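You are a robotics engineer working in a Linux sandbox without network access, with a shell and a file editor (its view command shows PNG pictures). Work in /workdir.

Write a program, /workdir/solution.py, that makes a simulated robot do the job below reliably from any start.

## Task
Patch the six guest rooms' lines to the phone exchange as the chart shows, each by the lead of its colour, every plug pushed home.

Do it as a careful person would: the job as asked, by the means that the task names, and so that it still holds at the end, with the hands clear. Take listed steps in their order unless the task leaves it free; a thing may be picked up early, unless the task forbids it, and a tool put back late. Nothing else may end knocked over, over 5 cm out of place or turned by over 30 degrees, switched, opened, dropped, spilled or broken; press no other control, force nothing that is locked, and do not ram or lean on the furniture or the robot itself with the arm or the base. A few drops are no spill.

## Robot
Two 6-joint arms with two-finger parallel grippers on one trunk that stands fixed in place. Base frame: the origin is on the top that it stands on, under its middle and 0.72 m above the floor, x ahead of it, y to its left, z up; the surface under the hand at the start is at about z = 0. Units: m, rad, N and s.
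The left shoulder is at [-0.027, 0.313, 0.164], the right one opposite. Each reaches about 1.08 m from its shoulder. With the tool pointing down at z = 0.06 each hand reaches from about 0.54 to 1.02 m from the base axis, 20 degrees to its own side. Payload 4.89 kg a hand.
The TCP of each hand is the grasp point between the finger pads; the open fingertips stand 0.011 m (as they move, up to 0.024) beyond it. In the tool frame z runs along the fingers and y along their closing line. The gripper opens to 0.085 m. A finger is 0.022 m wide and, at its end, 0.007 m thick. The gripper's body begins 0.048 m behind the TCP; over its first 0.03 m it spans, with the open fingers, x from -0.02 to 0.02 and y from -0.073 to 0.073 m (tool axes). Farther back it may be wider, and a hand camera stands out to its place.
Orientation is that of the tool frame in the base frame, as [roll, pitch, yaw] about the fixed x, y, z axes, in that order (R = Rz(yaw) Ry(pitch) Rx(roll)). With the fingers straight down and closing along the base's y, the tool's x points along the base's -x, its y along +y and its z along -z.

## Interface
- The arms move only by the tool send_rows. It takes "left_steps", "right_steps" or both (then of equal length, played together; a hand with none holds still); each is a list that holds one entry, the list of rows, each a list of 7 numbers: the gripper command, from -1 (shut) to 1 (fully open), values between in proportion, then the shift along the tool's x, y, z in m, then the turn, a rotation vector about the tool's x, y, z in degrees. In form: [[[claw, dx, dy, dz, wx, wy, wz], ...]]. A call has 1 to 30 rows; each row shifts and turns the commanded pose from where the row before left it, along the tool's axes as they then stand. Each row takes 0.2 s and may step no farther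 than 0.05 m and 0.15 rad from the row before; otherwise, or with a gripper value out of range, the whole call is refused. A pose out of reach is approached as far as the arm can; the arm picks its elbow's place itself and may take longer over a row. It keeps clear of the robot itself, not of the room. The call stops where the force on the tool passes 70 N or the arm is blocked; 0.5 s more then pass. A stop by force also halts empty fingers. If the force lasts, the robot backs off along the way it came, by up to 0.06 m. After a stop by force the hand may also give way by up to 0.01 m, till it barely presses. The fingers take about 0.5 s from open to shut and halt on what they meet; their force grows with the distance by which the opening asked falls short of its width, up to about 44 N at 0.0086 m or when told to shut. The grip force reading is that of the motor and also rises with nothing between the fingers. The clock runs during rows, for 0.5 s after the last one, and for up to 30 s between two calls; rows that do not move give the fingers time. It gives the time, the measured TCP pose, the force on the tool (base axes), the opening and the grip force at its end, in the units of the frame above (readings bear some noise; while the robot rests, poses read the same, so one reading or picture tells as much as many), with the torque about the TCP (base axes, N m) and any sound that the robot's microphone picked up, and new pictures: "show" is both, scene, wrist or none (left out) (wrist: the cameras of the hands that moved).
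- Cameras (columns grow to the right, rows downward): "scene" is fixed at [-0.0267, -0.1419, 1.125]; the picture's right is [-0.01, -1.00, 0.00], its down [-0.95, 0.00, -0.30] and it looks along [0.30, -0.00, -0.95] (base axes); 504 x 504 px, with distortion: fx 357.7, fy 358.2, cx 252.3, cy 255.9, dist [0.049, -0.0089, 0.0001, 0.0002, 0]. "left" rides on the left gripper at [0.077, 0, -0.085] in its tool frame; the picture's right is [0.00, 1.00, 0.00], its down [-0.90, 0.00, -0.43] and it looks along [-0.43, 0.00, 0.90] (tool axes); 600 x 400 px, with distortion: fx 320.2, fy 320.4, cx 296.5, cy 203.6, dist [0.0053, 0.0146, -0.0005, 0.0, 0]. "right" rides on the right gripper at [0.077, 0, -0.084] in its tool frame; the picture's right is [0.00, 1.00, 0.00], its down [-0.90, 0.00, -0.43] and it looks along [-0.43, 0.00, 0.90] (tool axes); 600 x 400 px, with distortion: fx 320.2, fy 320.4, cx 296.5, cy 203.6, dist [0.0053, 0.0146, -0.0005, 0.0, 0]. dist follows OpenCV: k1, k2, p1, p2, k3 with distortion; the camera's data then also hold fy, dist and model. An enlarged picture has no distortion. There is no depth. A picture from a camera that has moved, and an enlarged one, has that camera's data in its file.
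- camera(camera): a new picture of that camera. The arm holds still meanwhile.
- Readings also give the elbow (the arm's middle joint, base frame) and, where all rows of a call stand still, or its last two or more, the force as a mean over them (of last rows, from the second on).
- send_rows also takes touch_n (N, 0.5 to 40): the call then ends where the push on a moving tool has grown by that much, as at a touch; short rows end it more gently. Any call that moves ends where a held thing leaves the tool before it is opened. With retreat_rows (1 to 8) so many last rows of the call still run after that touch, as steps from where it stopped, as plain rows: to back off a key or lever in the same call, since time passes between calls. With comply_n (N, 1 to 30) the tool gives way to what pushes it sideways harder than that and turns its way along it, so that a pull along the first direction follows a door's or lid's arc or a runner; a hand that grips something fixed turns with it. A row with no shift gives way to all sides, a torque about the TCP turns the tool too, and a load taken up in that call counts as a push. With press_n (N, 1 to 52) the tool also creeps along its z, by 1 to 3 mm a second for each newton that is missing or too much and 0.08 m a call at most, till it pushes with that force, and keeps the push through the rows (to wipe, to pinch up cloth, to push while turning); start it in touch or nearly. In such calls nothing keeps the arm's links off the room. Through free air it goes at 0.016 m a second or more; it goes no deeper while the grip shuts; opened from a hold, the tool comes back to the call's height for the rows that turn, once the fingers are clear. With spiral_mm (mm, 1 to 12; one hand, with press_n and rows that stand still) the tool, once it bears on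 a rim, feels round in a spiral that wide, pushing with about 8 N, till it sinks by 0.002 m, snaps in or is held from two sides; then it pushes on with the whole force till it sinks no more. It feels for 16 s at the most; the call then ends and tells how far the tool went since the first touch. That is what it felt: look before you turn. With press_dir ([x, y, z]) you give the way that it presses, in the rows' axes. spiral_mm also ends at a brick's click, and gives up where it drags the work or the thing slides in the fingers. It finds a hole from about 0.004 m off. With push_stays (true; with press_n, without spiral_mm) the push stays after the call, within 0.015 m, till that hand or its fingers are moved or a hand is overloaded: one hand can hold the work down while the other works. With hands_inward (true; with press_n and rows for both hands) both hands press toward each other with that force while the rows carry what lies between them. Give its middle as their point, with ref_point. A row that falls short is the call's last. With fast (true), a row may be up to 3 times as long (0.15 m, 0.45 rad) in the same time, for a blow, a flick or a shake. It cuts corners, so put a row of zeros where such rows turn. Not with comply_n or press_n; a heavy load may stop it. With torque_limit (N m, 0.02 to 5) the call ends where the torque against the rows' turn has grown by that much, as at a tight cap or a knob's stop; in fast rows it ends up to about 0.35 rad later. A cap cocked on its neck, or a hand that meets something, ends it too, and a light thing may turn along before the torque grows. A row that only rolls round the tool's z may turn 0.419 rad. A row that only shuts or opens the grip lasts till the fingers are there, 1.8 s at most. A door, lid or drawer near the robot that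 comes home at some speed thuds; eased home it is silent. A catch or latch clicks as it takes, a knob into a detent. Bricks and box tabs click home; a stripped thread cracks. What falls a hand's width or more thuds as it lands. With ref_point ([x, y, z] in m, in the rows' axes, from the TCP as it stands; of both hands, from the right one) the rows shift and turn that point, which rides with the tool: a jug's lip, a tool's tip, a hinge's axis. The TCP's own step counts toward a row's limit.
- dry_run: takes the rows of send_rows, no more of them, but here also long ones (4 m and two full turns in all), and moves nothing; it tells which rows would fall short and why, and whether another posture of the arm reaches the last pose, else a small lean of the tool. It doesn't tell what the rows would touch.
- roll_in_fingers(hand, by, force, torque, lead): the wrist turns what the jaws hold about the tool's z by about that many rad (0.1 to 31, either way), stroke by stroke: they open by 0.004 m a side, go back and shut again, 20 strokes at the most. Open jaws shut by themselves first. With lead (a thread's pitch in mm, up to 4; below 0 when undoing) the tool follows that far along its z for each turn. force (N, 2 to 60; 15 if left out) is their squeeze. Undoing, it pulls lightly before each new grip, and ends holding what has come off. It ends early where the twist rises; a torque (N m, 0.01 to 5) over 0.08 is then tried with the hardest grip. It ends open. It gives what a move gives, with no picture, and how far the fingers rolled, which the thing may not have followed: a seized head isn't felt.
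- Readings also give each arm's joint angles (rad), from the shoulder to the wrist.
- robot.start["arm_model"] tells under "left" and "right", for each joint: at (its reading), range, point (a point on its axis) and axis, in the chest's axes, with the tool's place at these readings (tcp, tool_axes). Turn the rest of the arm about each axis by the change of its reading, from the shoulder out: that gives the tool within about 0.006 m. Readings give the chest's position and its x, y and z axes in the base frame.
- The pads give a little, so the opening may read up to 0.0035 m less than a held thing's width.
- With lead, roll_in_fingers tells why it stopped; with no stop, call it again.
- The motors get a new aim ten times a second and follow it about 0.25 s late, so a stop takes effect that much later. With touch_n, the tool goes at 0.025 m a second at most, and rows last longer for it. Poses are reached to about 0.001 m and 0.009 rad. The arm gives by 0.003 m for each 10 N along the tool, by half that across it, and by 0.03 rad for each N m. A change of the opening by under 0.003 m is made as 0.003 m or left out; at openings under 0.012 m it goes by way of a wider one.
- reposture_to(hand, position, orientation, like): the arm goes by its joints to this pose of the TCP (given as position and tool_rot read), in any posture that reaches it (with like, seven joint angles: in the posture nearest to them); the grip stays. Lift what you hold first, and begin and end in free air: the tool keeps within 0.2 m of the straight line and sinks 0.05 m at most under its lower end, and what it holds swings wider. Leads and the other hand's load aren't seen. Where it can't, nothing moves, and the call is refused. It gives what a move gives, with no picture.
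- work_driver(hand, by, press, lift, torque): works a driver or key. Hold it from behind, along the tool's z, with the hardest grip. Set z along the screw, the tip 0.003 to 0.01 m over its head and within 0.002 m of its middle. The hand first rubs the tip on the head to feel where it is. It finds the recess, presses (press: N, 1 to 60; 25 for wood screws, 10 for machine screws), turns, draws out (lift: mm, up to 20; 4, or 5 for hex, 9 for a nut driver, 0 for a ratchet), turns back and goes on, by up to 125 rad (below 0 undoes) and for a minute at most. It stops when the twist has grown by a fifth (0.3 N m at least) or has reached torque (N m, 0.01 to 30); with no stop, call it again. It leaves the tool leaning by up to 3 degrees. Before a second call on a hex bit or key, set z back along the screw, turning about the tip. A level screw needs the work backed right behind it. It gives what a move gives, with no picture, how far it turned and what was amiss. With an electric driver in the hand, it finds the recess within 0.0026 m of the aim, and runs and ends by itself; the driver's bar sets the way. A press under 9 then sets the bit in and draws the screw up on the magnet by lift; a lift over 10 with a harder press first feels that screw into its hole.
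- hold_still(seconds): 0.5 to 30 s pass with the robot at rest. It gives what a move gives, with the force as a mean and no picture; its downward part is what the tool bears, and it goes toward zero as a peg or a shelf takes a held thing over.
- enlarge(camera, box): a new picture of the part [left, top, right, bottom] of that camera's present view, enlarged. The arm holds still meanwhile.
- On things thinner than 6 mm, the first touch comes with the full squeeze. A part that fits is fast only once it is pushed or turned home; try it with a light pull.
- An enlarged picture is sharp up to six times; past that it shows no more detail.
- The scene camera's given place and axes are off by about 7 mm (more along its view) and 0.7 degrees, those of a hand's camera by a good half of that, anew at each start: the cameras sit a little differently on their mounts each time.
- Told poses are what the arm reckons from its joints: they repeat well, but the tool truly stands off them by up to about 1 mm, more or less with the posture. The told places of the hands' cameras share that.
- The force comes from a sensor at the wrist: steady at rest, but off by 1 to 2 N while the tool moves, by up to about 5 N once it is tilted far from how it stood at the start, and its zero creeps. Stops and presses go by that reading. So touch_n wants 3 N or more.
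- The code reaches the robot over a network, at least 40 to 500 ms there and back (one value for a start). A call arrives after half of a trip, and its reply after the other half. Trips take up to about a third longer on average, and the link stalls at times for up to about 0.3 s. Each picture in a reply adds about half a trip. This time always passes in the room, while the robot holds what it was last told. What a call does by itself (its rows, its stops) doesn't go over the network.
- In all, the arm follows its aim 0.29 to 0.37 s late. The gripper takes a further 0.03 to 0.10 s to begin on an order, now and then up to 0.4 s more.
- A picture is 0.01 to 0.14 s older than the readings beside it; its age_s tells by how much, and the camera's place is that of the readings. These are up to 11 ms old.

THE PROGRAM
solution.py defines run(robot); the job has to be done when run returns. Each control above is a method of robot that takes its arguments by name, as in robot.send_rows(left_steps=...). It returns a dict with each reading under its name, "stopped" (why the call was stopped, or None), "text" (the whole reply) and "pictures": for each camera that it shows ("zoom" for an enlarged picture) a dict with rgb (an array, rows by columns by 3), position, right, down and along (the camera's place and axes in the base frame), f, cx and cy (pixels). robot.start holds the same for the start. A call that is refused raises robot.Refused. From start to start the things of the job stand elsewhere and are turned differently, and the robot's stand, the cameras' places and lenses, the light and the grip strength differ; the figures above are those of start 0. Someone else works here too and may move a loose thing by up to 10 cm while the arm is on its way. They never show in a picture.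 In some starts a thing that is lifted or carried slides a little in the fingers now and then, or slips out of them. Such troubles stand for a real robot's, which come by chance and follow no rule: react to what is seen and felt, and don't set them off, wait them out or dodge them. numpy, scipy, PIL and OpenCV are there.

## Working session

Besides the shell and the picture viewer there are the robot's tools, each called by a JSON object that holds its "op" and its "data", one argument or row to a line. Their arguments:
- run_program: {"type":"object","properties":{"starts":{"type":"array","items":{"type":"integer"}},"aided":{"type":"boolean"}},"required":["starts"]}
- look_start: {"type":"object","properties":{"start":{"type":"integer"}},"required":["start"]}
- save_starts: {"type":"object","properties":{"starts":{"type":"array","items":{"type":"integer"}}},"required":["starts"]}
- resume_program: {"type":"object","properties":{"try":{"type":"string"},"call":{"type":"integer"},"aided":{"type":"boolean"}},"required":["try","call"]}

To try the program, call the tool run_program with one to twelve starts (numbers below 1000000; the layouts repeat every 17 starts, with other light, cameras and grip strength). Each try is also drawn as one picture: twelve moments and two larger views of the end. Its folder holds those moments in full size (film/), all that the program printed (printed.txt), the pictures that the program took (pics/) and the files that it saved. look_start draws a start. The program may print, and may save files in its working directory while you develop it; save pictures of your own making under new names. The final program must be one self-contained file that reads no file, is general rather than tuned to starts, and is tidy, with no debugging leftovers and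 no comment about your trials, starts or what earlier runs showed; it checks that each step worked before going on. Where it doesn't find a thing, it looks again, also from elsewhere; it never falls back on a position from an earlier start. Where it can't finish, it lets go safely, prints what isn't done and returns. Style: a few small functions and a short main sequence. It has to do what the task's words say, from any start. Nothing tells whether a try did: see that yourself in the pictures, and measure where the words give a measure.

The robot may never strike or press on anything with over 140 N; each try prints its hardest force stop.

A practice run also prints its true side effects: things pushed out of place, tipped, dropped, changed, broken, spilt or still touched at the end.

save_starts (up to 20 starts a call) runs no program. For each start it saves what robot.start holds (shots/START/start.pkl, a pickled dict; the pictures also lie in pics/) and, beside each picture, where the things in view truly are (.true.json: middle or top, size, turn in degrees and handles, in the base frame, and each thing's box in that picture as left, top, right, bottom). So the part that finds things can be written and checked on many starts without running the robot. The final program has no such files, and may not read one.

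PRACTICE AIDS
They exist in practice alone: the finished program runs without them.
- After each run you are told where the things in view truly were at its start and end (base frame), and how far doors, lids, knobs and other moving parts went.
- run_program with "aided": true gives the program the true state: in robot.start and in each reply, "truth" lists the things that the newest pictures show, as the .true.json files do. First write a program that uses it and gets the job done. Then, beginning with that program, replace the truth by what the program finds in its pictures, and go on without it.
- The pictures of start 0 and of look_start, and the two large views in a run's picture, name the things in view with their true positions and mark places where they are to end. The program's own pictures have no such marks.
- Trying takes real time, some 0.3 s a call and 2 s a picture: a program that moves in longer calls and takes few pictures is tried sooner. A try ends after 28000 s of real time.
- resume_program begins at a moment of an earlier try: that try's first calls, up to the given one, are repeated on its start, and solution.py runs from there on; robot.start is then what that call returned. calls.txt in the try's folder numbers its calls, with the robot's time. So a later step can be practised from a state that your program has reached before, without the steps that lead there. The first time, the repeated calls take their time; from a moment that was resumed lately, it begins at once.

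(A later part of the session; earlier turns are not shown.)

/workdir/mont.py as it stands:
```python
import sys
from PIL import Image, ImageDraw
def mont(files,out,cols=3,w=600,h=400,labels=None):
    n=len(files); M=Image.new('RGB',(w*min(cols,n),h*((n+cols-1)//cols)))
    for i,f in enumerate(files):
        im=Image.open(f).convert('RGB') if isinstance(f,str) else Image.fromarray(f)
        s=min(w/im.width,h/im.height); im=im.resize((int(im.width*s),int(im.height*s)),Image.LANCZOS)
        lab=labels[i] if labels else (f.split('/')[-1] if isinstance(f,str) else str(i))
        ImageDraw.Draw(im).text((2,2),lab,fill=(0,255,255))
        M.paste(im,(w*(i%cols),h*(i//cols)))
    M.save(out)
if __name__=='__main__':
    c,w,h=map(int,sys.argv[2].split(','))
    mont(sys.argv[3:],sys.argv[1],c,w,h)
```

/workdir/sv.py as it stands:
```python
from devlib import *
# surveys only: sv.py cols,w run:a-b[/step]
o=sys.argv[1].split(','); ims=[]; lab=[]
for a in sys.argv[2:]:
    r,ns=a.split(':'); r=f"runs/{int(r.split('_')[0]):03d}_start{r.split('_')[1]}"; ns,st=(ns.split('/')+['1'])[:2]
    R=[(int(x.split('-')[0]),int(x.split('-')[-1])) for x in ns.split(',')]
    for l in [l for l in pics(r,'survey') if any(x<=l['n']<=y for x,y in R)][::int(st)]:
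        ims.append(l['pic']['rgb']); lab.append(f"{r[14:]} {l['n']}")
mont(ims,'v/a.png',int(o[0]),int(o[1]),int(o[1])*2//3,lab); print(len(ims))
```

{"op": "run_program", "data": {
  "starts": [200,201,202,203,204,205,206,207,208,209,210,211]
}}

```text
start 200: the program ran to its end; ended at 1128 s after 623 calls; force stops 0; side effects: none; picture: runs/033_start200/film.png
truly, at the start (base frame, m): red patch lead middle [0.353, -0.294, 0.008]; red phone plug middle [0.47, -0.256, 0.007], turned -80.0 degrees; red phone plug middle [0.476, -0.29, 0.007], turned -80.0 degrees; yellow patch lead middle [0.248, 0.503, 0.003]; yellow phone plug middle [0.373, 0.488, 0.007], turned -105.0 degrees; yellow phone plug middle [0.364, 0.455, 0.007], turned -105.0 degrees; green patch lead middle [0.252, -0.291, 0.003]; green phone plug middle [0.377, -0.281, 0.007], turned -93.0 degrees; green phone plug middle [0.375, -0.315, 0.007], turned -93.0 degrees; blue patch lead middle [0.389, 0.316, 0.003]; blue phone plug middle [0.515, 0.319, 0.007], turned -96.0 degrees; blue phone plug middle [0.511, 0.285, 0.007], turned -96.0 degrees; white patch lead middle [0.34, -0.356, 0.003]; white phone plug middle [0.464, -0.337, 0.007], turned -89.0 degrees; white phone plug middle [0.465, -0.371, 0.007], turned -89.0 degrees; purple patch lead middle [0.218, 0.281, 0.003]
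truly, at the end (base frame, m): red patch lead middle [0.206, 0.07, 0.03]; red phone plug middle [0.294, -0.063, 0.03], turned -91.0 degrees; red phone plug middle [0.294, 0.207, 0.03], turned -90.0 degrees; yellow patch lead middle [0.196, 0.073, 0.012]; yellow phone plug middle [0.294, -0.027, 0.03], turned -90.0 degrees; yellow phone plug middle [0.294, 0.171, 0.03], turned -89.0 degrees; green patch lead middle [0.201, -0.018, 0.019]; green phone plug middle [0.294, 0.135, 0.03], turned -90.0 degrees; green phone plug middle [0.294, -0.171, 0.03], turned -90.0 degrees; blue patch lead middle [0.195, 0.001, 0.013]; blue phone plug middle [0.294, -0.099, 0.03], turned -90.0 degrees; blue phone plug middle [0.294, 0.099, 0.03], turned -89.0 degrees; white patch lead middle [0.212, -0.072, 0.015]; white phone plug middle [0.294, -0.207, 0.03], turned -91.0 degrees; white phone plug middle [0.294, 0.063, 0.03], turned -90.0 degrees; purple patch lead middle [0.205, -0.048, 0.012]

start 201: the program ran to its end; ended at 1132 s after 666 calls; force stops 0; side effects: none; picture: runs/033_start201/film.png
truly, at the start (base frame, m): red patch lead middle [0.35, -0.543, 0.003]; red phone plug middle [0.472, -0.521, 0.007], turned -83.0 degrees; red phone plug middle [0.476, -0.555, 0.007], turned -83.0 degrees; yellow patch lead middle [0.25, 0.28, 0.003]; yellow phone plug middle [0.374, 0.303, 0.007], turned -87.0 degrees; yellow phone plug middle [0.376, 0.269, 0.007], turned -87.0 degrees; green patch lead middle [0.357, -0.424, 0.003]; green phone plug middle [0.483, -0.421, 0.007], turned -96.0 degrees; green phone plug middle [0.479, -0.455, 0.007], turned -96.0 degrees; blue patch lead middle [0.354, 0.248, 0.003]; blue phone plug middle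 [0.475, 0.268, 0.007], turned -124.0 degrees; blue phone plug middle [0.456, 0.24, 0.007], turned -124.0 degrees; white patch lead middle [0.152, -0.654, 0.003]; white phone plug middle [0.258, -0.586, 0.007], turned -65.0 degrees; white phone plug middle [0.273, -0.617, 0.007], turned -65.0 degrees; purple patch lead middle [0.297, 0.146, 0.003]
truly, at the end (base frame, m): red patch lead middle [0.208, -0.08, 0.021]; red phone plug middle [0.294, -0.213, 0.03], turned -91.0 degrees; red phone plug middle [0.294, 0.057, 0.03], turned -90.0 degrees; yellow patch lead middle [0.197, -0.078, 0.012]; yellow phone plug middle [0.294, -0.177, 0.03], turned -91.0 degrees; yellow phone plug middle [0.294, 0.021, 0.03], turned -89.0 degrees; green patch lead middle [0.23, -0.165, 0.021]; green phone plug middle [0.294, -0.015, 0.03], turned -90.0 degrees; green phone plug middle [0.294, -0.32, 0.03], turned -92.0 degrees; blue patch lead middle [0.204, -0.167, 0.018]; blue phone plug middle [0.294, -0.249, 0.03], turned -90.0 degrees; blue phone plug middle [0.294, -0.051, 0.03], turned -90.0 degrees; white patch lead middle [0.204, -0.223, 0.023]; white phone plug middle [0.294, -0.357, 0.03], turned -92.0 degrees; white phone plug middle [0.294, -0.087, 0.03], turned -90.0 degrees; purple patch lead middle [0.19, -0.203, 0.011]
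Trying the green lead again: the lead did not come up in the fingers.

start 202: the program ran to its end; ended at 905 s after 542 calls; force stops 0; side effects: none; picture: runs/033_start202/film.png
truly, at the start (base frame, m): red patch lead middle [0.393, -0.266, 0.003]; red phone plug middle [0.508, -0.317, 0.007], turned -122.0 degrees; red phone plug middle [0.49, -0.346, 0.007], turned -122.0 degrees; yellow patch lead middle [0.256, 0.571, 0.003]; yellow phone plug middle [0.376, 0.534, 0.007], turned -115.0 degrees; yellow phone plug middle [0.362, 0.503, 0.007], turned -115.0 degrees; green patch lead middle [0.232, -0.163, 0.003]; green phone plug middle [0.318, -0.255, 0.007], turned -129.0 degrees; blue patch lead middle [0.334, 0.366, 0.003]; blue phone plug middle [0.44, 0.434, 0.007], turned -65.0 degrees; blue phone plug middle [0.454, 0.404, 0.007], turned -65.0 degrees; white patch lead middle [0.24, -0.372, 0.003]; white phone plug middle [0.361, -0.407, 0.007], turned -114.0 degrees; white phone plug middle [0.347, -0.438, 0.007], turned -114.0 degrees; purple patch lead middle [0.325, 0.3, 0.003]; purple phone plug middle [0.436, 0.347, 0.007], turned -63.0 degrees
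truly, at the end (base frame, m): red patch lead middle [0.206, 0.097, 0.024]; red phone plug middle [0.294, -0.013, 0.03], turned -90.0 degrees; red phone plug middle [0.295, 0.257, 0.03], turned -90.0 degrees; yellow patch lead middle [0.196, 0.123, 0.013]; yellow phone plug middle [0.294, 0.023, 0.03], turned -91.0 degrees; yellow phone plug middle [0.295, 0.221, 0.03], turned -90.0 degrees; green patch lead middle [0.231, 0.033, 0.025]; green phone plug middle [0.294, 0.185, 0.03], turned -89.0 degrees; green phone plug middle [0.294, -0.121, 0.03], turned -91.0 degrees; blue patch lead middle [0.196, 0.05, 0.013]; blue phone plug middle [0.294, -0.049, 0.03], turned -90.0 degrees; blue phone plug middle [0.294, 0.149, 0.03], turned -89.0 degrees; white patch lead middle [0.214, -0.018, 0.024]; white phone plug middle [0.294, -0.157, 0.03], turned -91.0 degrees; white phone plug middle [0.294, 0.113, 0.03], turned -89.0 degrees; purple patch lead middle [0.191, 0.003, 0.012]

start 203: the program ran to its end; ended at 2807 s after 1495 calls; force stops 0; side effects: none; picture: runs/033_start203/film.png
truly, at the start (base frame, m): red patch lead middle [0.3, -0.237, 0.003]; red phone plug middle [0.422, -0.205, 0.007], turned -83.0 degrees; red phone plug middle [0.426, -0.239, 0.007], turned -83.0 degrees; yellow patch lead middle [0.168, 0.59, 0.003]; yellow phone plug middle [0.29, 0.622, 0.007], turned -83.0 degrees; yellow phone plug middle [0.294, 0.588, 0.007], turned -83.0 degrees; green patch lead middle [0.292, -0.127, 0.003]; green phone plug middle [0.417, -0.109, 0.007], turned -89.0 degrees; green phone plug middle [0.417, -0.143, 0.007], turned -89.0 degrees; blue patch lead middle [0.276, 0.492, 0.003]; blue phone plug middle [0.396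, 0.528, 0.007], turned -81.0 degrees; blue phone plug middle [0.402, 0.495, 0.007], turned -81.0 degrees; white patch lead middle [0.215, -0.313, 0.003]; white phone plug middle [0.341, -0.312, 0.007], turned -97.0 degrees; white phone plug middle [0.337, -0.346, 0.007], turned -97.0 degrees; purple patch lead middle [0.428, 0.242, 0.029]
truly, at the end (base frame, m): red patch lead middle [0.212, 0.222, 0.021]; red phone plug middle [0.294, 0.087, 0.03], turned -90.0 degrees; red phone plug middle [0.294, 0.357, 0.03], turned -90.0 degrees; yellow patch lead middle [0.194, 0.22, 0.011]; yellow phone plug middle [0.294, 0.123, 0.03], turned -90.0 degrees; yellow phone plug middle [0.294, 0.321, 0.03], turned -89.0 degrees; green patch lead middle [0.232, 0.134, 0.024]; green phone plug middle [0.294, 0.285, 0.03], turned -90.0 degrees; green phone plug middle [0.294, -0.021, 0.03], turned -91.0 degrees; blue patch lead middle [0.199, 0.154, 0.013]; blue phone plug middle [0.294, 0.051, 0.03], turned -90.0 degrees; blue phone plug middle [0.294, 0.249, 0.03], turned -89.0 degrees; white patch lead middle [0.213, 0.078, 0.02]; white phone plug middle [0.294, -0.057, 0.03], turned -90.0 degrees; white phone plug middle [0.294, 0.213, 0.03], turned -90.0 degrees; purple patch lead middle [0.382, 0.22, 0.023]
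Trying the purple lead again: the lead caught or slipped on the way.
Trying the purple lead again: the lead caught or slipped on the way.
Trying the purple lead again: the lead caught or slipped on the way.
Trying the purple lead again: the lead caught or slipped on the way.
Trying the purple lead again: no hand fits around the lead.
Trying the purple lead again: no hand fits around the lead.
Trying the purple lead again: no hand fits around the lead.
Trying the purple lead again: no hand fits around the lead.
Trying the purple lead again: no hand fits around the lead.
Trying the purple lead again: no hand fits around the lead.
Trying the purple lead again: the lead caught or slipped on the way.
Trying the purple lead again: the lead did not come up in the fingers.
Trying the purple lead again: the lead caught or slipped on the way.
Trying the purple lead again: the lead caught or slipped on the way.
Trying the purple lead again: the lead caught or slipped on the way.
Trying the purple lead again: no hand fits around the lead.
Trying the purple lead again: the lead did not come up in the fingers.
Trying the purple lead again: the lead caught or slipped on the way.
Trying the purple lead again: the lead caught or slipped on the way.
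Trying the purple lead again: no hand fits around the lead.
Trying the purple lead again: no hand fits around the lead.
Trying the purple lead again: the lead did not come up in the fingers.
Trying the purple lead again: something is in the way of the fingers.
Trying the purple lead again: the lead did not come up in the fingers.
Trying the purple lead again: the lead caught or slipped on the way.
Trying the purple lead again: the lead caught or slipped on the way.
Trying the purple lead again: the lead caught or slipped on the way.
Trying the purple lead again: something is in the way of the fingers.
Trying the purple lead again: the lead caught or slipped on the way.
Trying the purple lead again: no hand fits around the lead.
Trying the purple lead again: no hand fits around the lead.
Trying the purple lead again: something is in the way of the fingers.
Trying the purple lead again: something is in the way of the fingers.
Trying the purple lead again: no hand fits around the lead.
Trying the purple lead again: no hand fits around the lead.
Trying the purple lead again: no hand fits around the lead.
Not done: no plug is home in exchange D.

start 204: the program ran to its end; ended at 961 s after 585 calls; force stops 0; side effects: none; picture: runs/033_start204/film.png
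truly, at the start (base frame, m): red patch lead middle [0.367, -0.47, 0.003]; red phone plug middle [0.491, -0.455, 0.007], turned -94.0 degrees; red phone plug middle [0.489, -0.489, 0.007], turned -94.0 degrees; yellow patch lead middle [0.204, 0.278, 0.003]; yellow phone plug middle [0.317, 0.334, 0.007], turned -72.0 degrees; yellow phone plug middle [0.327, 0.301, 0.007], turned -72.0 degrees; green patch lead middle [0.234, -0.487, 0.003]; green phone plug middle [0.343, -0.423, 0.007], turned -72.0 degrees; green phone plug middle [0.356, -0.455, 0.007], turned -67.0 degrees; blue patch lead middle [0.371, 0.198, 0.003]; blue phone plug middle [0.475, 0.265, 0.007], turned -58.0 degrees; blue phone plug middle [0.493, 0.236, 0.007], turned -58.0 degrees; white patch lead middle [0.22, -0.561, 0.004]; white phone plug middle [0.338, -0.614, 0.007], turned -122.0 degrees; white phone plug middle [0.314, -0.639, 0.007], turned -116.0 degrees; purple patch lead middle [0.186, 0.111, 0.003]
truly, at the end (base frame, m): red patch lead middle [0.206, -0.078, 0.023]; red phone plug middle [0.294, -0.213, 0.03], turned -90.0 degrees; red phone plug middle [0.294, 0.057, 0.03], turned -90.0 degrees; yellow patch lead middle [0.196, -0.078, 0.014]; yellow phone plug middle [0.294, -0.177, 0.03], turned -90.0 degrees; yellow phone plug middle [0.294, 0.021, 0.03], turned -90.0 degrees; green patch lead middle [0.23, -0.167, 0.025]; green phone plug middle [0.294, -0.015, 0.03], turned -90.0 degrees; green phone plug middle [0.294, -0.321, 0.03], turned -91.0 degrees; blue patch lead middle [0.196, -0.15, 0.012]; blue phone plug middle [0.294, -0.249, 0.03], turned -90.0 degrees; blue phone plug middle [0.294, -0.051, 0.03], turned -89.0 degrees; white patch lead middle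 [0.203, -0.221, 0.022]; white phone plug middle [0.294, -0.357, 0.03], turned -91.0 degrees; white phone plug middle [0.294, -0.087, 0.03], turned -90.0 degrees; purple patch lead middle [0.203, -0.216, 0.017]

start 205: the program ran to its end; ended at 1048 s after 589 calls; force stops 0; side effects: none; picture: runs/033_start205/film.png
truly, at the start (base frame, m): red patch lead middle [0.341, -0.225, 0.003]; red phone plug middle [0.466, -0.241, 0.007], turned -105.0 degrees; red phone plug middle [0.457, -0.274, 0.007], turned -105.0 degrees; yellow patch lead middle [0.385, 0.519, 0.007]; yellow phone plug middle [0.508, 0.521, 0.007], turned -95.0 degrees; yellow phone plug middle [0.505, 0.487, 0.007], turned -95.0 degrees; green patch lead middle [0.36, -0.156, 0.003]; green phone plug middle [0.481, -0.121, 0.007], turned -82.0 degrees; green phone plug middle [0.486, -0.155, 0.007], turned -82.0 degrees; blue patch lead middle [0.295, 0.534, 0.003]; blue phone plug middle [0.421, 0.519, 0.007], turned -99.0 degrees; blue phone plug middle [0.41, 0.491, 0.007], turned -100.0 degrees; white patch lead middle [0.189, -0.312, 0.003]; white phone plug middle [0.312, -0.342, 0.007], turned -112.0 degrees; white phone plug middle [0.299, -0.374, 0.007], turned -112.0 degrees; purple patch lead middle [0.283, 0.462, 0.003]
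truly, at the end (base frame, m): red patch lead middle [0.209, 0.171, 0.022]; red phone plug middle [0.294, 0.037, 0.03], turned -91.0 degrees; red phone plug middle [0.294, 0.307, 0.03], turned -90.0 degrees; yellow patch lead middle [0.203, 0.171, 0.015]; yellow phone plug middle [0.294, 0.073, 0.03], turned -90.0 degrees; yellow phone plug middle [0.294, 0.271, 0.03], turned -89.0 degrees; green patch lead middle [0.204, 0.076, 0.019]; green phone plug middle [0.294, -0.071, 0.03], turned -91.0 degrees; green phone plug middle [0.294, 0.235, 0.03], turned -90.0 degrees; blue patch lead middle [0.195, 0.101, 0.014]; blue phone plug middle [0.294, 0.001, 0.03], turned -90.0 degrees; blue phone plug middle [0.294, 0.199, 0.03], turned -90.0 degrees; white patch lead middle [0.207, 0.027, 0.022]; white phone plug middle [0.294, -0.107, 0.03], turned -91.0 degrees; white phone plug middle [0.294, 0.163, 0.03], turned -90.0 degrees; purple patch lead middle [0.201, 0.043, 0.016]

start 206: the program ran to its end; ended at 1010 s after 541 calls; force stops 0; side effects: none; picture: runs/033_start206/film.png
truly, at the start (base frame, m): red patch lead middle [0.343, -0.238, 0.003]; red phone plug middle [0.463, -0.274, 0.007], turned -115.0 degrees; red phone plug middle [0.449, -0.305, 0.007], turned -115.0 degrees; yellow patch lead middle [0.399, 0.466, 0.003]; yellow phone plug middle [0.517, 0.489, 0.007], turned -75.0 degrees; yellow phone plug middle [0.526, 0.456, 0.007], turned -75.0 degrees; green patch lead middle [0.363, -0.203, 0.005]; green phone plug middle [0.474, -0.161, 0.007], turned -124.0 degrees; green phone plug middle [0.455, -0.189, 0.007], turned -124.0 degrees; blue patch lead middle [0.33, 0.385, 0.003]; blue phone plug middle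 [0.438, 0.434, 0.007], turned -57.0 degrees; blue phone plug middle [0.456, 0.405, 0.007], turned -57.0 degrees; white patch lead middle [0.235, -0.326, 0.003]; white phone plug middle [0.357, -0.359, 0.007], turned -113.0 degrees; white phone plug middle [0.344, -0.39, 0.007], turned -113.0 degrees; purple patch lead middle [0.258, 0.333, 0.003]
truly, at the end (base frame, m): red patch lead middle [0.204, 0.098, 0.028]; red phone plug middle [0.294, -0.013, 0.03], turned -90.0 degrees; red phone plug middle [0.295, 0.257, 0.03], turned -90.0 degrees; yellow patch lead middle [0.196, 0.124, 0.012]; yellow phone plug middle [0.294, 0.023, 0.03], turned -90.0 degrees; yellow phone plug middle [0.295, 0.221, 0.03], turned -90.0 degrees; green patch lead middle [0.223, 0.025, 0.022]; green phone plug middle [0.294, -0.121, 0.03], turned -91.0 degrees; green phone plug middle [0.294, 0.185, 0.03], turned -90.0 degrees; blue patch lead middle [0.197, 0.046, 0.011]; blue phone plug middle [0.294, -0.049, 0.03], turned -91.0 degrees; blue phone plug middle [0.294, 0.149, 0.03], turned -89.0 degrees; white patch lead middle [0.215, -0.019, 0.024]; white phone plug middle [0.294, -0.157, 0.03], turned -90.0 degrees; white phone plug middle [0.295, 0.113, 0.03], turned -90.0 degrees; purple patch lead middle [0.194, 0.001, 0.013]

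start 207: the program ran to its end; ended at 868 s after 540 calls; force stops 0; side effects: none; picture: runs/033_start207/film.png
truly, at the start (base frame, m): red patch lead middle [0.218, -0.208, 0.003]; red phone plug middle [0.344, -0.206, 0.007], turned -97.0 degrees; red phone plug middle [0.34, -0.24, 0.007], turned -97.0 degrees; green patch lead middle [0.257, -0.092, 0.003]; green phone plug middle [0.378, -0.126, 0.007], turned -114.0 degrees; green phone plug middle [0.364, -0.158, 0.007], turned -114.0 degrees; blue patch lead middle [0.4, 0.409, 0.003]; blue phone plug middle [0.522, 0.438, 0.007], turned -84.0 degrees; blue phone plug middle [0.526, 0.405, 0.007], turned -84.0 degrees; white patch lead middle [0.372, -0.269, 0.003]; white phone plug middle [0.497, -0.254, 0.007], turned -91.0 degrees; white phone plug middle [0.496, -0.288, 0.007], turned -91.0 degrees; purple patch lead middle [0.258, 0.524, 0.003]; purple phone plug middle [0.37, 0.468, 0.007], turned -124.0 degrees; purple phone plug middle [0.351, 0.441, 0.007], turned -123.0 degrees; patch chart middle [0.546, 0.076, 0.133], turned -88.0 degrees
truly, at the end (base frame, m): red patch lead middle [0.202, 0.217, 0.039]; red phone plug middle [0.294, 0.087, 0.03], turned -90.0 degrees; red phone plug middle [0.295, 0.357, 0.03], turned -90.0 degrees; yellow patch lead middle [0.197, 0.217, 0.013]; yellow phone plug middle [0.294, 0.123, 0.03], turned -91.0 degrees; yellow phone plug middle [0.295, 0.321, 0.03], turned -89.0 degrees; green patch lead middle [0.231, 0.133, 0.024]; green phone plug middle [0.295, 0.285, 0.03], turned -90.0 degrees; green phone plug middle [0.294, -0.021, 0.03], turned -91.0 degrees; blue patch lead middle [0.201, 0.171, 0.026]; blue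 phone plug middle [0.294, 0.051, 0.03], turned -90.0 degrees; blue phone plug middle [0.295, 0.249, 0.03], turned -89.0 degrees; white patch lead middle [0.21, 0.078, 0.023]; white phone plug middle [0.294, -0.057, 0.03], turned -90.0 degrees; white phone plug middle [0.295, 0.213, 0.03], turned -90.0 degrees; purple patch lead middle [0.189, 0.097, 0.011]

start 208: the program ran to its end; ended at 977 s after 563 calls; force stops 0; side effects: none; picture: runs/033_start208/film.png
truly, at the start (base frame, m): red patch lead middle [0.401, -0.49, 0.003]; red phone plug middle [0.525, -0.479, 0.007], turned -121.0 degrees; red phone plug middle [0.508, -0.508, 0.007], turned -121.0 degrees; yellow patch lead middle [0.375, 0.269, 0.003]; yellow phone plug middle [0.494, 0.279, 0.007], turned -79.0 degrees; yellow phone plug middle [0.501, 0.246, 0.007], turned -80.0 degrees; green patch lead middle [0.261, -0.39, 0.003]; green phone plug middle [0.377, -0.439, 0.007], turned -121.0 degrees; green phone plug middle [0.36, -0.468, 0.007], turned -121.0 degrees; blue patch lead middle [0.243, 0.2, 0.004]; blue phone plug middle [0.365, 0.243, 0.007], turned -79.0 degrees; blue phone plug middle [0.363, 0.209, 0.007], turned -74.0 degrees; white patch lead middle [0.182, -0.699, 0.003]; white phone plug middle [0.269, -0.608, 0.007], turned -51.0 degrees; white phone plug middle [0.29, -0.635, 0.007], turned -51.0 degrees; purple patch lead middle [0.152, 0.159, 0.004]
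truly, at the end (base frame, m): red patch lead middle [0.214, -0.076, 0.021]; red phone plug middle [0.294, -0.213, 0.03], turned -91.0 degrees; red phone plug middle [0.294, 0.057, 0.03], turned -90.0 degrees; yellow patch lead middle [0.196, -0.079, 0.012]; yellow phone plug middle [0.294, -0.177, 0.03], turned -91.0 degrees; yellow phone plug middle [0.294, 0.021, 0.03], turned -89.0 degrees; green patch lead middle [0.219, -0.175, 0.025]; green phone plug middle [0.294, -0.321, 0.03], turned -91.0 degrees; green phone plug middle [0.294, -0.015, 0.03], turned -90.0 degrees; blue patch lead middle [0.199, -0.151, 0.016]; blue phone plug middle [0.294, -0.249, 0.03], turned -90.0 degrees; blue phone plug middle [0.294, -0.051, 0.03], turned -89.0 degrees; white patch lead middle [0.211, -0.221, 0.019]; white phone plug middle [0.294, -0.357, 0.03], turned -90.0 degrees; white phone plug middle [0.294, -0.087, 0.029], turned -90.0 degrees; purple patch lead middle [0.196, -0.193, 0.013]

start 209: the program ran to its end; ended at 1217 s after 648 calls; force stops 0; side effects: none; picture: runs/033_start209/film.png
truly, at the start (base frame, m): red patch lead middle [0.365, -0.203, 0.007]; red phone plug middle [0.489, -0.202, 0.007], turned -96.0 degrees; red phone plug middle [0.485, -0.236, 0.007], turned -96.0 degrees; yellow patch lead middle [0.411, 0.509, 0.009]; yellow phone plug middle [0.532, 0.474, 0.007], turned -115.0 degrees; yellow phone plug middle [0.518, 0.443, 0.007], turned -115.0 degrees; green patch lead middle [0.241, -0.17, 0.003]; green phone plug middle [0.372, -0.139, 0.007], turned -80.0 degrees; green phone plug middle [0.354, -0.175, 0.007], turned -74.0 degrees; blue phone plug middle [0.415, 0.505, 0.007], turned -67.0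 degrees; white patch lead middle [0.179, -0.275, 0.003]; white phone plug middle [0.3, -0.278, 0.007], turned -98.0 degrees; white phone plug middle [0.305, -0.313, 0.007], turned -105.0 degrees; purple patch lead middle [0.392, 0.437, 0.003]; purple phone plug middle [0.5, 0.373, 0.007], turned -129.0 degrees; purple phone plug middle [0.479, 0.346, 0.007], turned -129.0 degrees
truly, at the end (base frame, m): red patch lead middle [0.221, 0.223, 0.025]; red phone plug middle [0.295, 0.357, 0.03], turned 90.0 degrees; red phone plug middle [0.294, 0.087, 0.03], turned -90.0 degrees; yellow patch lead middle [0.196, 0.223, 0.013]; yellow phone plug middle [0.295, 0.123, 0.03], turned -90.0 degrees; yellow phone plug middle [0.295, 0.321, 0.03], turned -89.0 degrees; green patch lead middle [0.206, 0.13, 0.024]; green phone plug middle [0.294, -0.021, 0.03], turned -91.0 degrees; green phone plug middle [0.295, 0.285, 0.03], turned -90.0 degrees; blue patch lead middle [0.195, 0.151, 0.016]; blue phone plug middle [0.294, 0.051, 0.03], turned -90.0 degrees; blue phone plug middle [0.295, 0.249, 0.03], turned -90.0 degrees; white patch lead middle [0.214, 0.079, 0.024]; white phone plug middle [0.294, -0.057, 0.03], turned -91.0 degrees; white phone plug middle [0.295, 0.213, 0.03], turned -90.0 degrees; purple patch lead middle [0.193, 0.103, 0.013]
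Trying the red lead again: no hand fits around the lead.

start 210: the program ran to its end; ended at 930 s after 559 calls; force stops 0; side effects: none; picture: runs/033_start210/film.png
truly, at the start (base frame, m): red patch lead middle [0.388, -0.096, 0.033]; red phone plug middle [0.503, -0.1, 0.007], turned -99.0 degrees; red phone plug middle [0.498, -0.133, 0.007], turned -99.0 degrees; yellow patch lead middle [0.389, 0.487, 0.003]; yellow phone plug middle [0.497, 0.531, 0.007], turned -57.0 degrees; yellow phone plug middle [0.515, 0.503, 0.007], turned -57.0 degrees; green patch lead middle [0.298, -0.194, 0.003]; green phone plug middle [0.413, -0.142, 0.007], turned -73.0 degrees; green phone plug middle [0.423, -0.175, 0.007], turned -73.0 degrees; blue patch lead middle [0.296, 0.534, 0.003]; blue phone plug middle [0.418, 0.564, 0.007], turned -84.0 degrees; blue phone plug middle [0.422, 0.53, 0.007], turned -84.0 degrees; white patch lead middle [0.293, -0.373, 0.003]; white phone plug middle [0.387, -0.29, 0.007], turned -56.0 degrees; white phone plug middle [0.406, -0.318, 0.007], turned -56.0 degrees; purple patch lead middle [0.283, 0.445, 0.003]
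truly, at the end (base frame, m): red patch lead middle [0.219, 0.223, 0.019]; red phone plug middle [0.294, 0.087, 0.03], turned -91.0 degrees; red phone plug middle [0.295, 0.357, 0.03], turned -90.0 degrees; yellow patch lead middle [0.21, 0.213, 0.012]; yellow phone plug middle [0.295, 0.123, 0.03], turned -90.0 degrees; yellow phone plug middle [0.294, 0.321, 0.03], turned -89.0 degrees; green patch lead middle [0.205, 0.128, 0.02]; green phone plug middle [0.294, -0.021, 0.03], turned -90.0 degrees; green phone plug middle [0.295, 0.285, 0.03], turned -90.0 degrees; blue patch lead middle [0.195, 0.149, 0.016]; blue phone plug middle [0.294, 0.051, 0.03], turned -90.0 degrees; blue phone plug middle [0.294, 0.249, 0.03], turned -89.0 degrees; white patch lead middle [0.201, 0.078, 0.035]; white phone plug middle [0.294, -0.057, 0.03], turned -91.0 degrees; white phone plug middle [0.294, 0.213, 0.029], turned -90.0 degrees; purple patch lead middle [0.203, 0.094, 0.021]

start 211: the program ran to its end; ended at 852 s after 540 calls; force stops 0; side effects: none; picture: runs/033_start211/film.png
truly, at the start (base frame, m): red patch lead middle [0.294, -0.518, 0.003]; red phone plug middle [0.417, -0.494, 0.007], turned -86.0 degrees; red phone plug middle [0.42, -0.528, 0.007], turned -86.0 degrees; yellow patch lead middle [0.4, 0.229, 0.003]; yellow phone plug middle [0.525, 0.221, 0.007], turned -102.0 degrees; yellow phone plug middle [0.518, 0.188, 0.007], turned -102.0 degrees; green patch lead middle [0.358, -0.4, 0.003]; green phone plug middle [0.481, -0.367, 0.007], turned -101.0 degrees; green phone plug middle [0.474, -0.4, 0.007], turned -101.0 degrees; blue patch lead middle [0.164, 0.188, 0.003]; blue phone plug middle [0.278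, 0.242, 0.007], turned -72.0 degrees; blue phone plug middle [0.288, 0.209, 0.007], turned -72.0 degrees; white patch lead middle [0.196, -0.591, 0.003]; white phone plug middle [0.322, -0.588, 0.007], turned -96.0 degrees; white phone plug middle [0.318, -0.622, 0.007], turned -96.0 degrees; purple patch lead middle [0.312, 0.172, 0.003]
truly, at the end (base frame, m): red patch lead middle [0.199, -0.088, 0.02]; red phone plug middle [0.294, -0.213, 0.03], turned -90.0 degrees; red phone plug middle [0.294, 0.057, 0.03], turned -90.0 degrees; yellow patch lead middle [0.195, -0.078, 0.015]; yellow phone plug middle [0.294, -0.177, 0.03], turned -90.0 degrees; yellow phone plug middle [0.294, 0.021, 0.03], turned -90.0 degrees; green patch lead middle [0.217, -0.169, 0.025]; green phone plug middle [0.294, -0.321, 0.03], turned -90.0 degrees; green phone plug middle [0.294, -0.015, 0.03], turned -90.0 degrees; blue patch lead middle [0.198, -0.149, 0.012]; blue phone plug middle [0.294, -0.249, 0.03], turned -90.0 degrees; blue phone plug middle [0.294, -0.051, 0.03], turned -90.0 degrees; white patch lead middle [0.212, -0.221, 0.018]; white phone plug middle [0.294, -0.357, 0.03], turned -90.0 degrees; white phone plug middle [0.294, -0.087, 0.029], turned -90.0 degrees; purple patch lead middle [0.194, -0.199, 0.013]
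```

```bash
cd /workdir && ls runs/033_start203 && ls runs/033_start203/pics | wc -l && ls runs/033_start203/pics | grep png | tr '\n' ' ' | cut -c1-2500; echo; python3 lg.py 27_67 -a | head -8; ls -d runs/*start16 runs/*start33 runs/*start50 runs/*start118
```

```text
calls.txt
film
film.png
pics
printed.txt
solution.py
578
000_left.png 000_right.png 000_scene.png 001_left.png 002_right.png 010_left.png 012_left.png 017_zoom.png 020_zoom.png 024_zoom.png 027_zoom.png 031_zoom.png 034_zoom.png 038_zoom.png 041_zoom.png 045_left.png 1001_zoom.png 1010_zoom.png 1013_zoom.png 1029_zoom.png 1032_zoom.png 1035_zoom.png 1040_zoom.png 1043_zoom.png 1047_zoom.png 1064_zoom.png 1068_zoom.png 1071_zoom.png 1074_zoom.png 1077_zoom.png 1080_zoom.png 1083_zoom.png 1086_zoom.png 1089_zoom.png 1092_zoom.png 1095_zoom.png 1099_zoom.png 1102_zoom.png 1105_zoom.png 1108_zoom.png 1111_zoom.png 1114_zoom.png 1117_zoom.png 1121_zoom.png 1124_zoom.png 1127_zoom.png 1130_zoom.png 1148_zoom.png 1151_zoom.png 1154_zoom.png 1159_zoom.png 1164_zoom.png 1167_zoom.png 1170_zoom.png 1175_zoom.png 1182_zoom.png 1185_zoom.png 1188_zoom.png 1193_zoom.png 1198_zoom.png 1202_zoom.png 1205_zoom.png 1208_zoom.png 1225_zoom.png 1231_zoom.png 1236_zoom.png 1239_zoom.png 1254_zoom.png 1257_zoom.png 1262_zoom.png 1267_zoom.png 1270_zoom.png 1273_zoom.png 1276_zoom.png 1292_zoom.png 1295_zoom.png 1298_zoom.png 1301_zoom.png 1316_zoom.png 1319_zoom.png 1324_zoom.png 1329_zoom.png 1332_zoom.png 1336_zoom.png 1339_zoom.png 1342_zoom.png 1349_zoom.png 1352_zoom.png 1355_zoom.png 1358_zoom.png 1361_zoom.png 1364_zoom.png 1367_zoom.png 1370_zoom.png 1385_zoom.png 1388_zoom.png 1391_zoom.png 1396_zoom.png 1402_zoom.png 1405_zoom.png 1408_zoom.png 1411_zoom.png 1414_zoom.png 1417_zoom.png 1422_zoom.png 1427_zoom.png 1431_zoom.png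 1434_zoom.png 1437_zoom.png 1440_zoom.png 1443_zoom.png 1446_zoom.png 1449_zoom.png 144_zoom.png 1452_zoom.png 1455_zoom.png 1458_zoom.png 1461_zoom.png 1469_zoom.png 1472_zoom.png 1475_zoom.png 147_zoom.png 1482_zoom.png 1487_zoom.png 1492_zoom.png 1495_zoom.png 1498_zoom.png 1501_zoom.png 1504_zoom.png 1508_zoom.png 1512_zoom.png 1515_zoom.png 1518_zoom.png 151_zoom.png 1521_zoom.png 1525_zoom.png 1528_zoom.png 1531_zoom.png 1534_zoom.png 1537_zoom.png 1541_zoom.png 1544_zoom.png 1547_zoom.png 154_zoom.png 1550_zoom.png 1553_zoom.png 1556_zoom.png 1559_zoom.png 1562_zoom.png 1567_zoom.png 158_zoom.png 161_zoom.png 165_zoom.png 168_zoom.png 248_zoom.png 251_zoom.png 258_zoom.png 261_zoom.png 264_zoom.png 268_zoom.png 279_zoom.png 292_zoom.png 296_zoom.png 314_zoom.png 318_zoom.png 335_zoom.png 338_zoom.png 356_zoom.png 359_zoom.png 362_zoom.png 379_zoom.png 382_zoom.png 385_zoom.png 389_zoom.png 392_zoom.png 395_zoom.png 398_zoom.png 401_zoom.png 404_zoom.png 408_zoom.png 413_zoom.png 418_zoom.png 4

== runs/027_start67
purple>116@241 | left direct 0.89 [199 161 7] [32 0 0] 0.02 | took 0.0149 28.2 | held 0.58 x 0.0 z 0.0 pitch 0.7 gap 0.0149 | in at 0.0 0.0
purple>D@264 | left direct 0.94 [141 194 7] [73 0 0] 0.02 | took 0.0149 27.0 | !! 277 touch | T: the lead caught or slipped on the way.
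purple>D@282 | left direct 0.76 [144 204 7] [51 0 0] 0.026000000000000002 | took 0.0152 28.1 | !! 295 touch | T: the lead caught or slipped on the way.
purple>D@300 | left direct 0.86 [133 193 7] [41 15 0] 0.026000000000000002 | took 0.0149 27.4 | held 0.62 x -1.3 z -1.4 pitch 3.1 gap 0.0149 | draw -0.16 0.36 0.32 | held 0.59 x -1.2 z -1.3 pitch 3.3 gap 0.0149 | in at 0.0 0.0
blue>114@329 | left direct 0.85 [88 343 7] [9 0 0] 0.02 | took 0.0149 27.9 | held 0.55 x -0.2 z -0.4 pitch 0.4 gap 0.0149 | in at 0.0 0.0
blue>C@353 | left direct 0.90 [14 324 7] [39 0 0] 0.026000000000000002 | took 0.0149 27.8 | held 0.94 x 0.1 z 0.2 pitch 0.6 gap 0.0149 | in at 0.0 0.0
yellow>112@377 | left direct 0.86 [-20 437 7] [6 0 0] 0.02 | took 0.0149 27.2 | held 0.27 x 0.3 z 0.0 pitch 0.3 gap 0.0149 | in at 0.0 0.0
runs/008_start118
runs/016_start16
runs/018_start16
runs/023_start50ls: cannot access 'runs/*start33': No such file or directory
```

View /workdir/runs/033_start203/film.png

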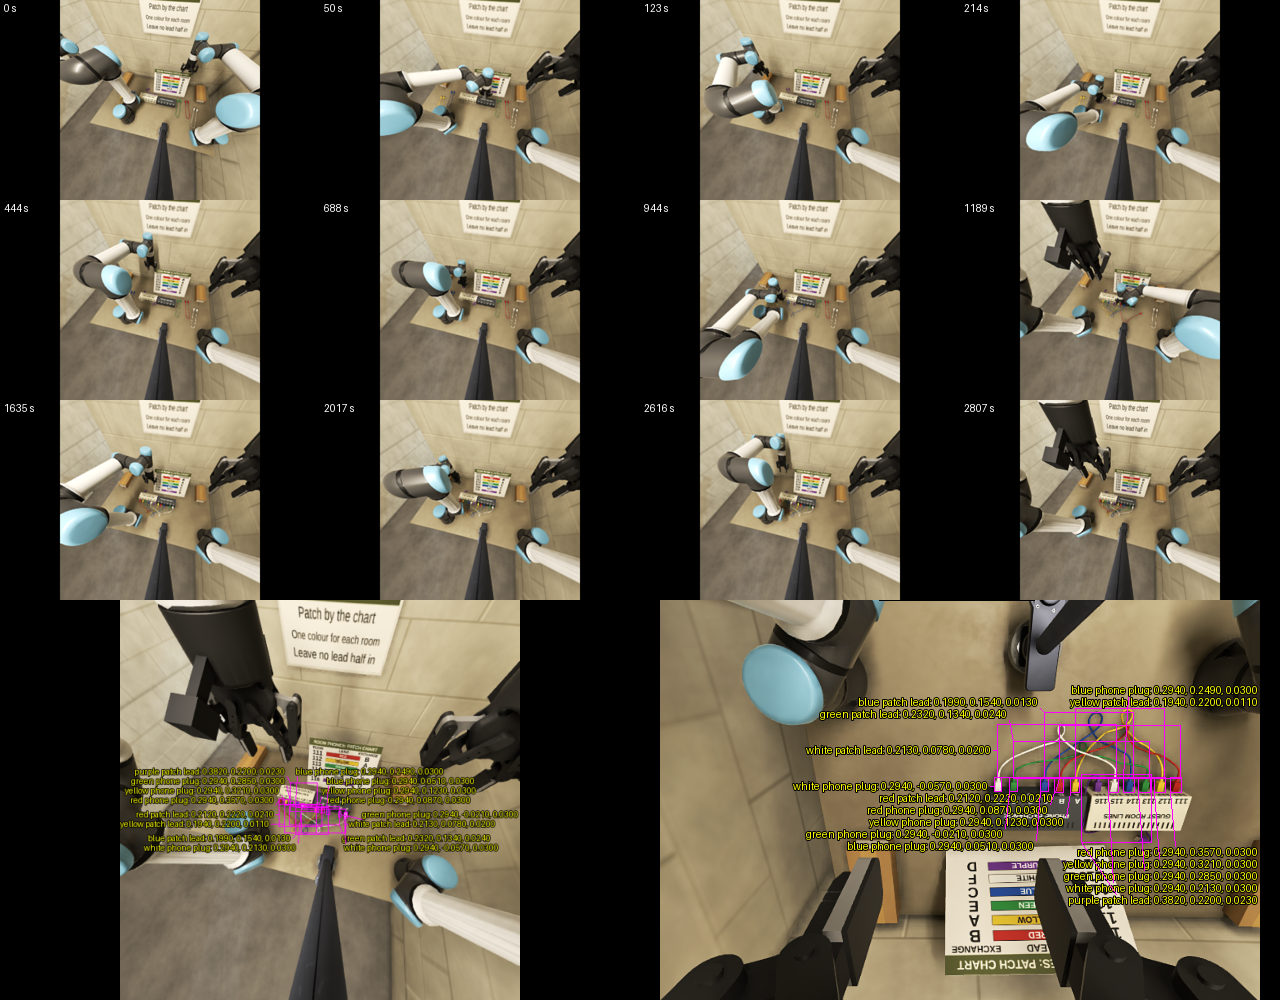

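```bash
cd /workdir/runs/033_start203/pics && python3 ../../../mont.py /workdir/v/a.png 4,480,320 264_zoom.png 268_zoom.png 279_zoom.png 292_zoom.png 296_zoom.png 314_zoom.png 335_zoom.png 356_zoom.png 379_zoom.png 413_zoom.png 1064_zoom.png 1562_zoom.png; cd /workdir; python3 lg.py 23_50 18_16 -a | grep purple
```

```text
purple>116@241 | left direct 0.89 [180 190 7] [32 0 0] 0.02 true [0.6 -0.1 -0 ] 90 | took 0.0148 31.5 | held 0.30 x 0.3 z -0.3 pitch 0.4 gap 0.0148 true [0.8 -0.8 0.1] 90 | in at 0.0 0.0
purple>D@264 | FORCED RELAY | left relay 0.89 [151 141 7] [45 0 0] 0.026000000000000002 true [0.5 -0.9 -0 ] 90 | took 0.0148 32.1 | lay 2.1 0 [159 187 7] 55
purple>D@281 | left direct 0.90 [147 169 7] [45 0 0] 0.026000000000000002 true [0.8 -1.1 -0 ] 90 | took 0.0148 31.5 | draw -0.16 0.36 0.32 | held 0.69 x 0.0 z 0.2 pitch 0.3 gap 0.0148 true [-0 -0.3 0.1] 90 | in at 0.0 0.0
purple>116@241 | left direct 0.90 [180 188 7] [32 0 0] 0.02 true [0.2 0.4 -0 ] 90 | took 0.0148 33.1 | held 0.31 x -0.2 z -0.3 pitch -1.7 gap 0.0148 true [-0.4 -0.4 0.2] 93 | in at 0.0 0.0
purple>D@264 | left direct 0.89 [150 138 7] [45 0 0] 0.026000000000000002 true [-0.1 -0.7 -0 ] 90 | took 0.0151 32.6 | draw -0.16 0.36 0.32 | held 0.61 x -0.4 z 0.3 pitch 0.0 gap 0.0148 true [-0.5 -0.7 -0.2] 90 | in at 0.0 0.0
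```

View /workdir/v/a.png

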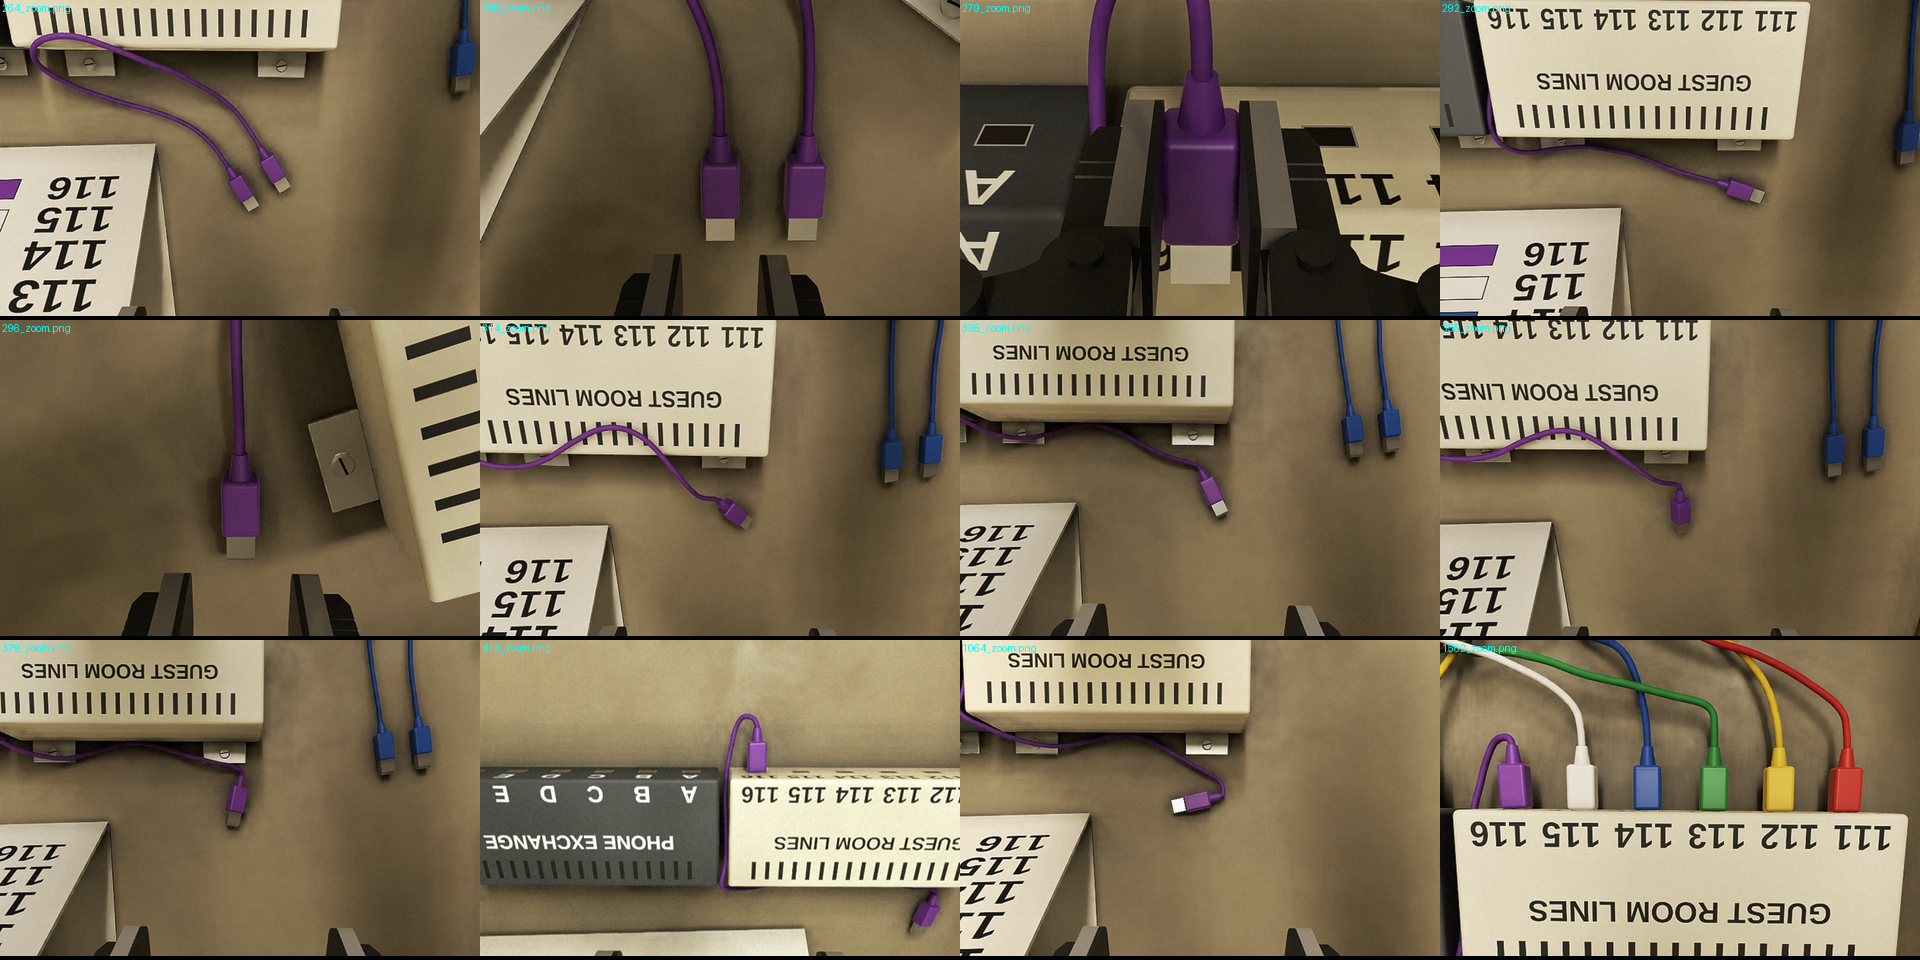

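```bash
cd /workdir && python3 lg.py 32_133 -a | grep green | cut -c1-260; python3 sv.py 4,480 32_133:385-450; grep -l "  draw" runs/03[2]*/out.txt runs/02[47]*/out.txt | sed 's/.*start//; s/\/.*//' | awk '{printf "%s(%d) ",$1,$1%17}'; for r in 24 27 32; do python3 lg.py $r -a | grep "draw" | cut -c1-75; done
```

```text
green>E@384 | right direct 0.94 [168 -304 7] [-6 0 0] 0.02 | took 0.0148 28.7 | held 0.51 x -1.1 z -0.2 pitch -0.3 gap 0.0148 | in at 0.0 0.0
green>113@409 | left cord 0.00 [-141 -144 3] [-34 0 0] 0.018000000000000002 | took 0.0032 28.8 | !! 431 touch | !! 435 touch | T: the lead did not come up in the fingers.
green>113@439 | left direct 0.94 [-39 -217 7] [-45 0 10] 0.02 | took 0.0152 29.2 | held 0.26 x 0.3 z -0.2 pitch 0.1 gap 0.0152 | in at 0.0 0.0
4
120(1) 124(5) 130(11) 147(11) 164(11) 181(11) 198(11) 96(11) 52(1) 56(5) 58(7) 62(11) 53(2) 59(8) 67(16) 69(1) 75(7) 79(11) 80(12) green>113@705 | right direct 0.95 [120 -279 7] [-4 0 0] 0.02600000000000000
purple>D@264 | left direct 0.90 [109 235 7] [-4 7 0] 0.026000000000000002 |
green>113@408 | right direct 0.90 [41 -264 9] [-1 15 10] 0.02 | took 0.0151
purple>D@1023 | left direct 0.94 [84 301 7] [41 7 -0] 0.026000000000000002 
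green>113@401 | right direct 0.80 [108 -249 7] [-28 0 0] 0.0260000000000000
green>113@431 | right direct 0.94 [135 -251 7] [-43 0 0] 0.0260000000000000
purple>D@300 | left direct 0.86 [133 193 7] [41 15 0] 0.026000000000000002 
green>113@502 | right direct 0.94 [158 -276 7] [-2 0 0] 0.02600000000000000
green>113@428 | right direct 0.94 [43 -266 8] [-5 7 10] 0.02 | took 0.0148 
purple>D@358 | left direct 0.88 [113 245 7] [2 0 0] 0.026000000000000002 | 
red>111@596 | right direct 0.92 [119 -276 7] [-11 0 0] 0.026000000000000002
purple>D@348 | left direct 0.89 [117 242 7] [2 0 0] 0.026000000000000002 | 
green>113@494 | right direct 0.95 [178 -274 7] [-2 0 0] 0.02600000000000000
purple>D@268 | left direct 0.89 [111 232 7] [-6 7 0] 0.026000000000000002 |
purple>D@351 | left direct 0.89 [115 244 7] [2 0 0] 0.026000000000000002 | 
purple>D@348 | left direct 0.88 [117 241 7] [2 0 0] 0.026000000000000002 | 
purple>D@350 | left direct 0.90 [115 244 7] [2 0 0] 0.026000000000000002 | 
purple>D@349 | left direct 0.89 [115 244 7] [2 0 0] 0.026000000000000002 | 
purple>D@351 | left direct 0.89 [114 243 7] [2 0 0] 0.026000000000000002 | 
```

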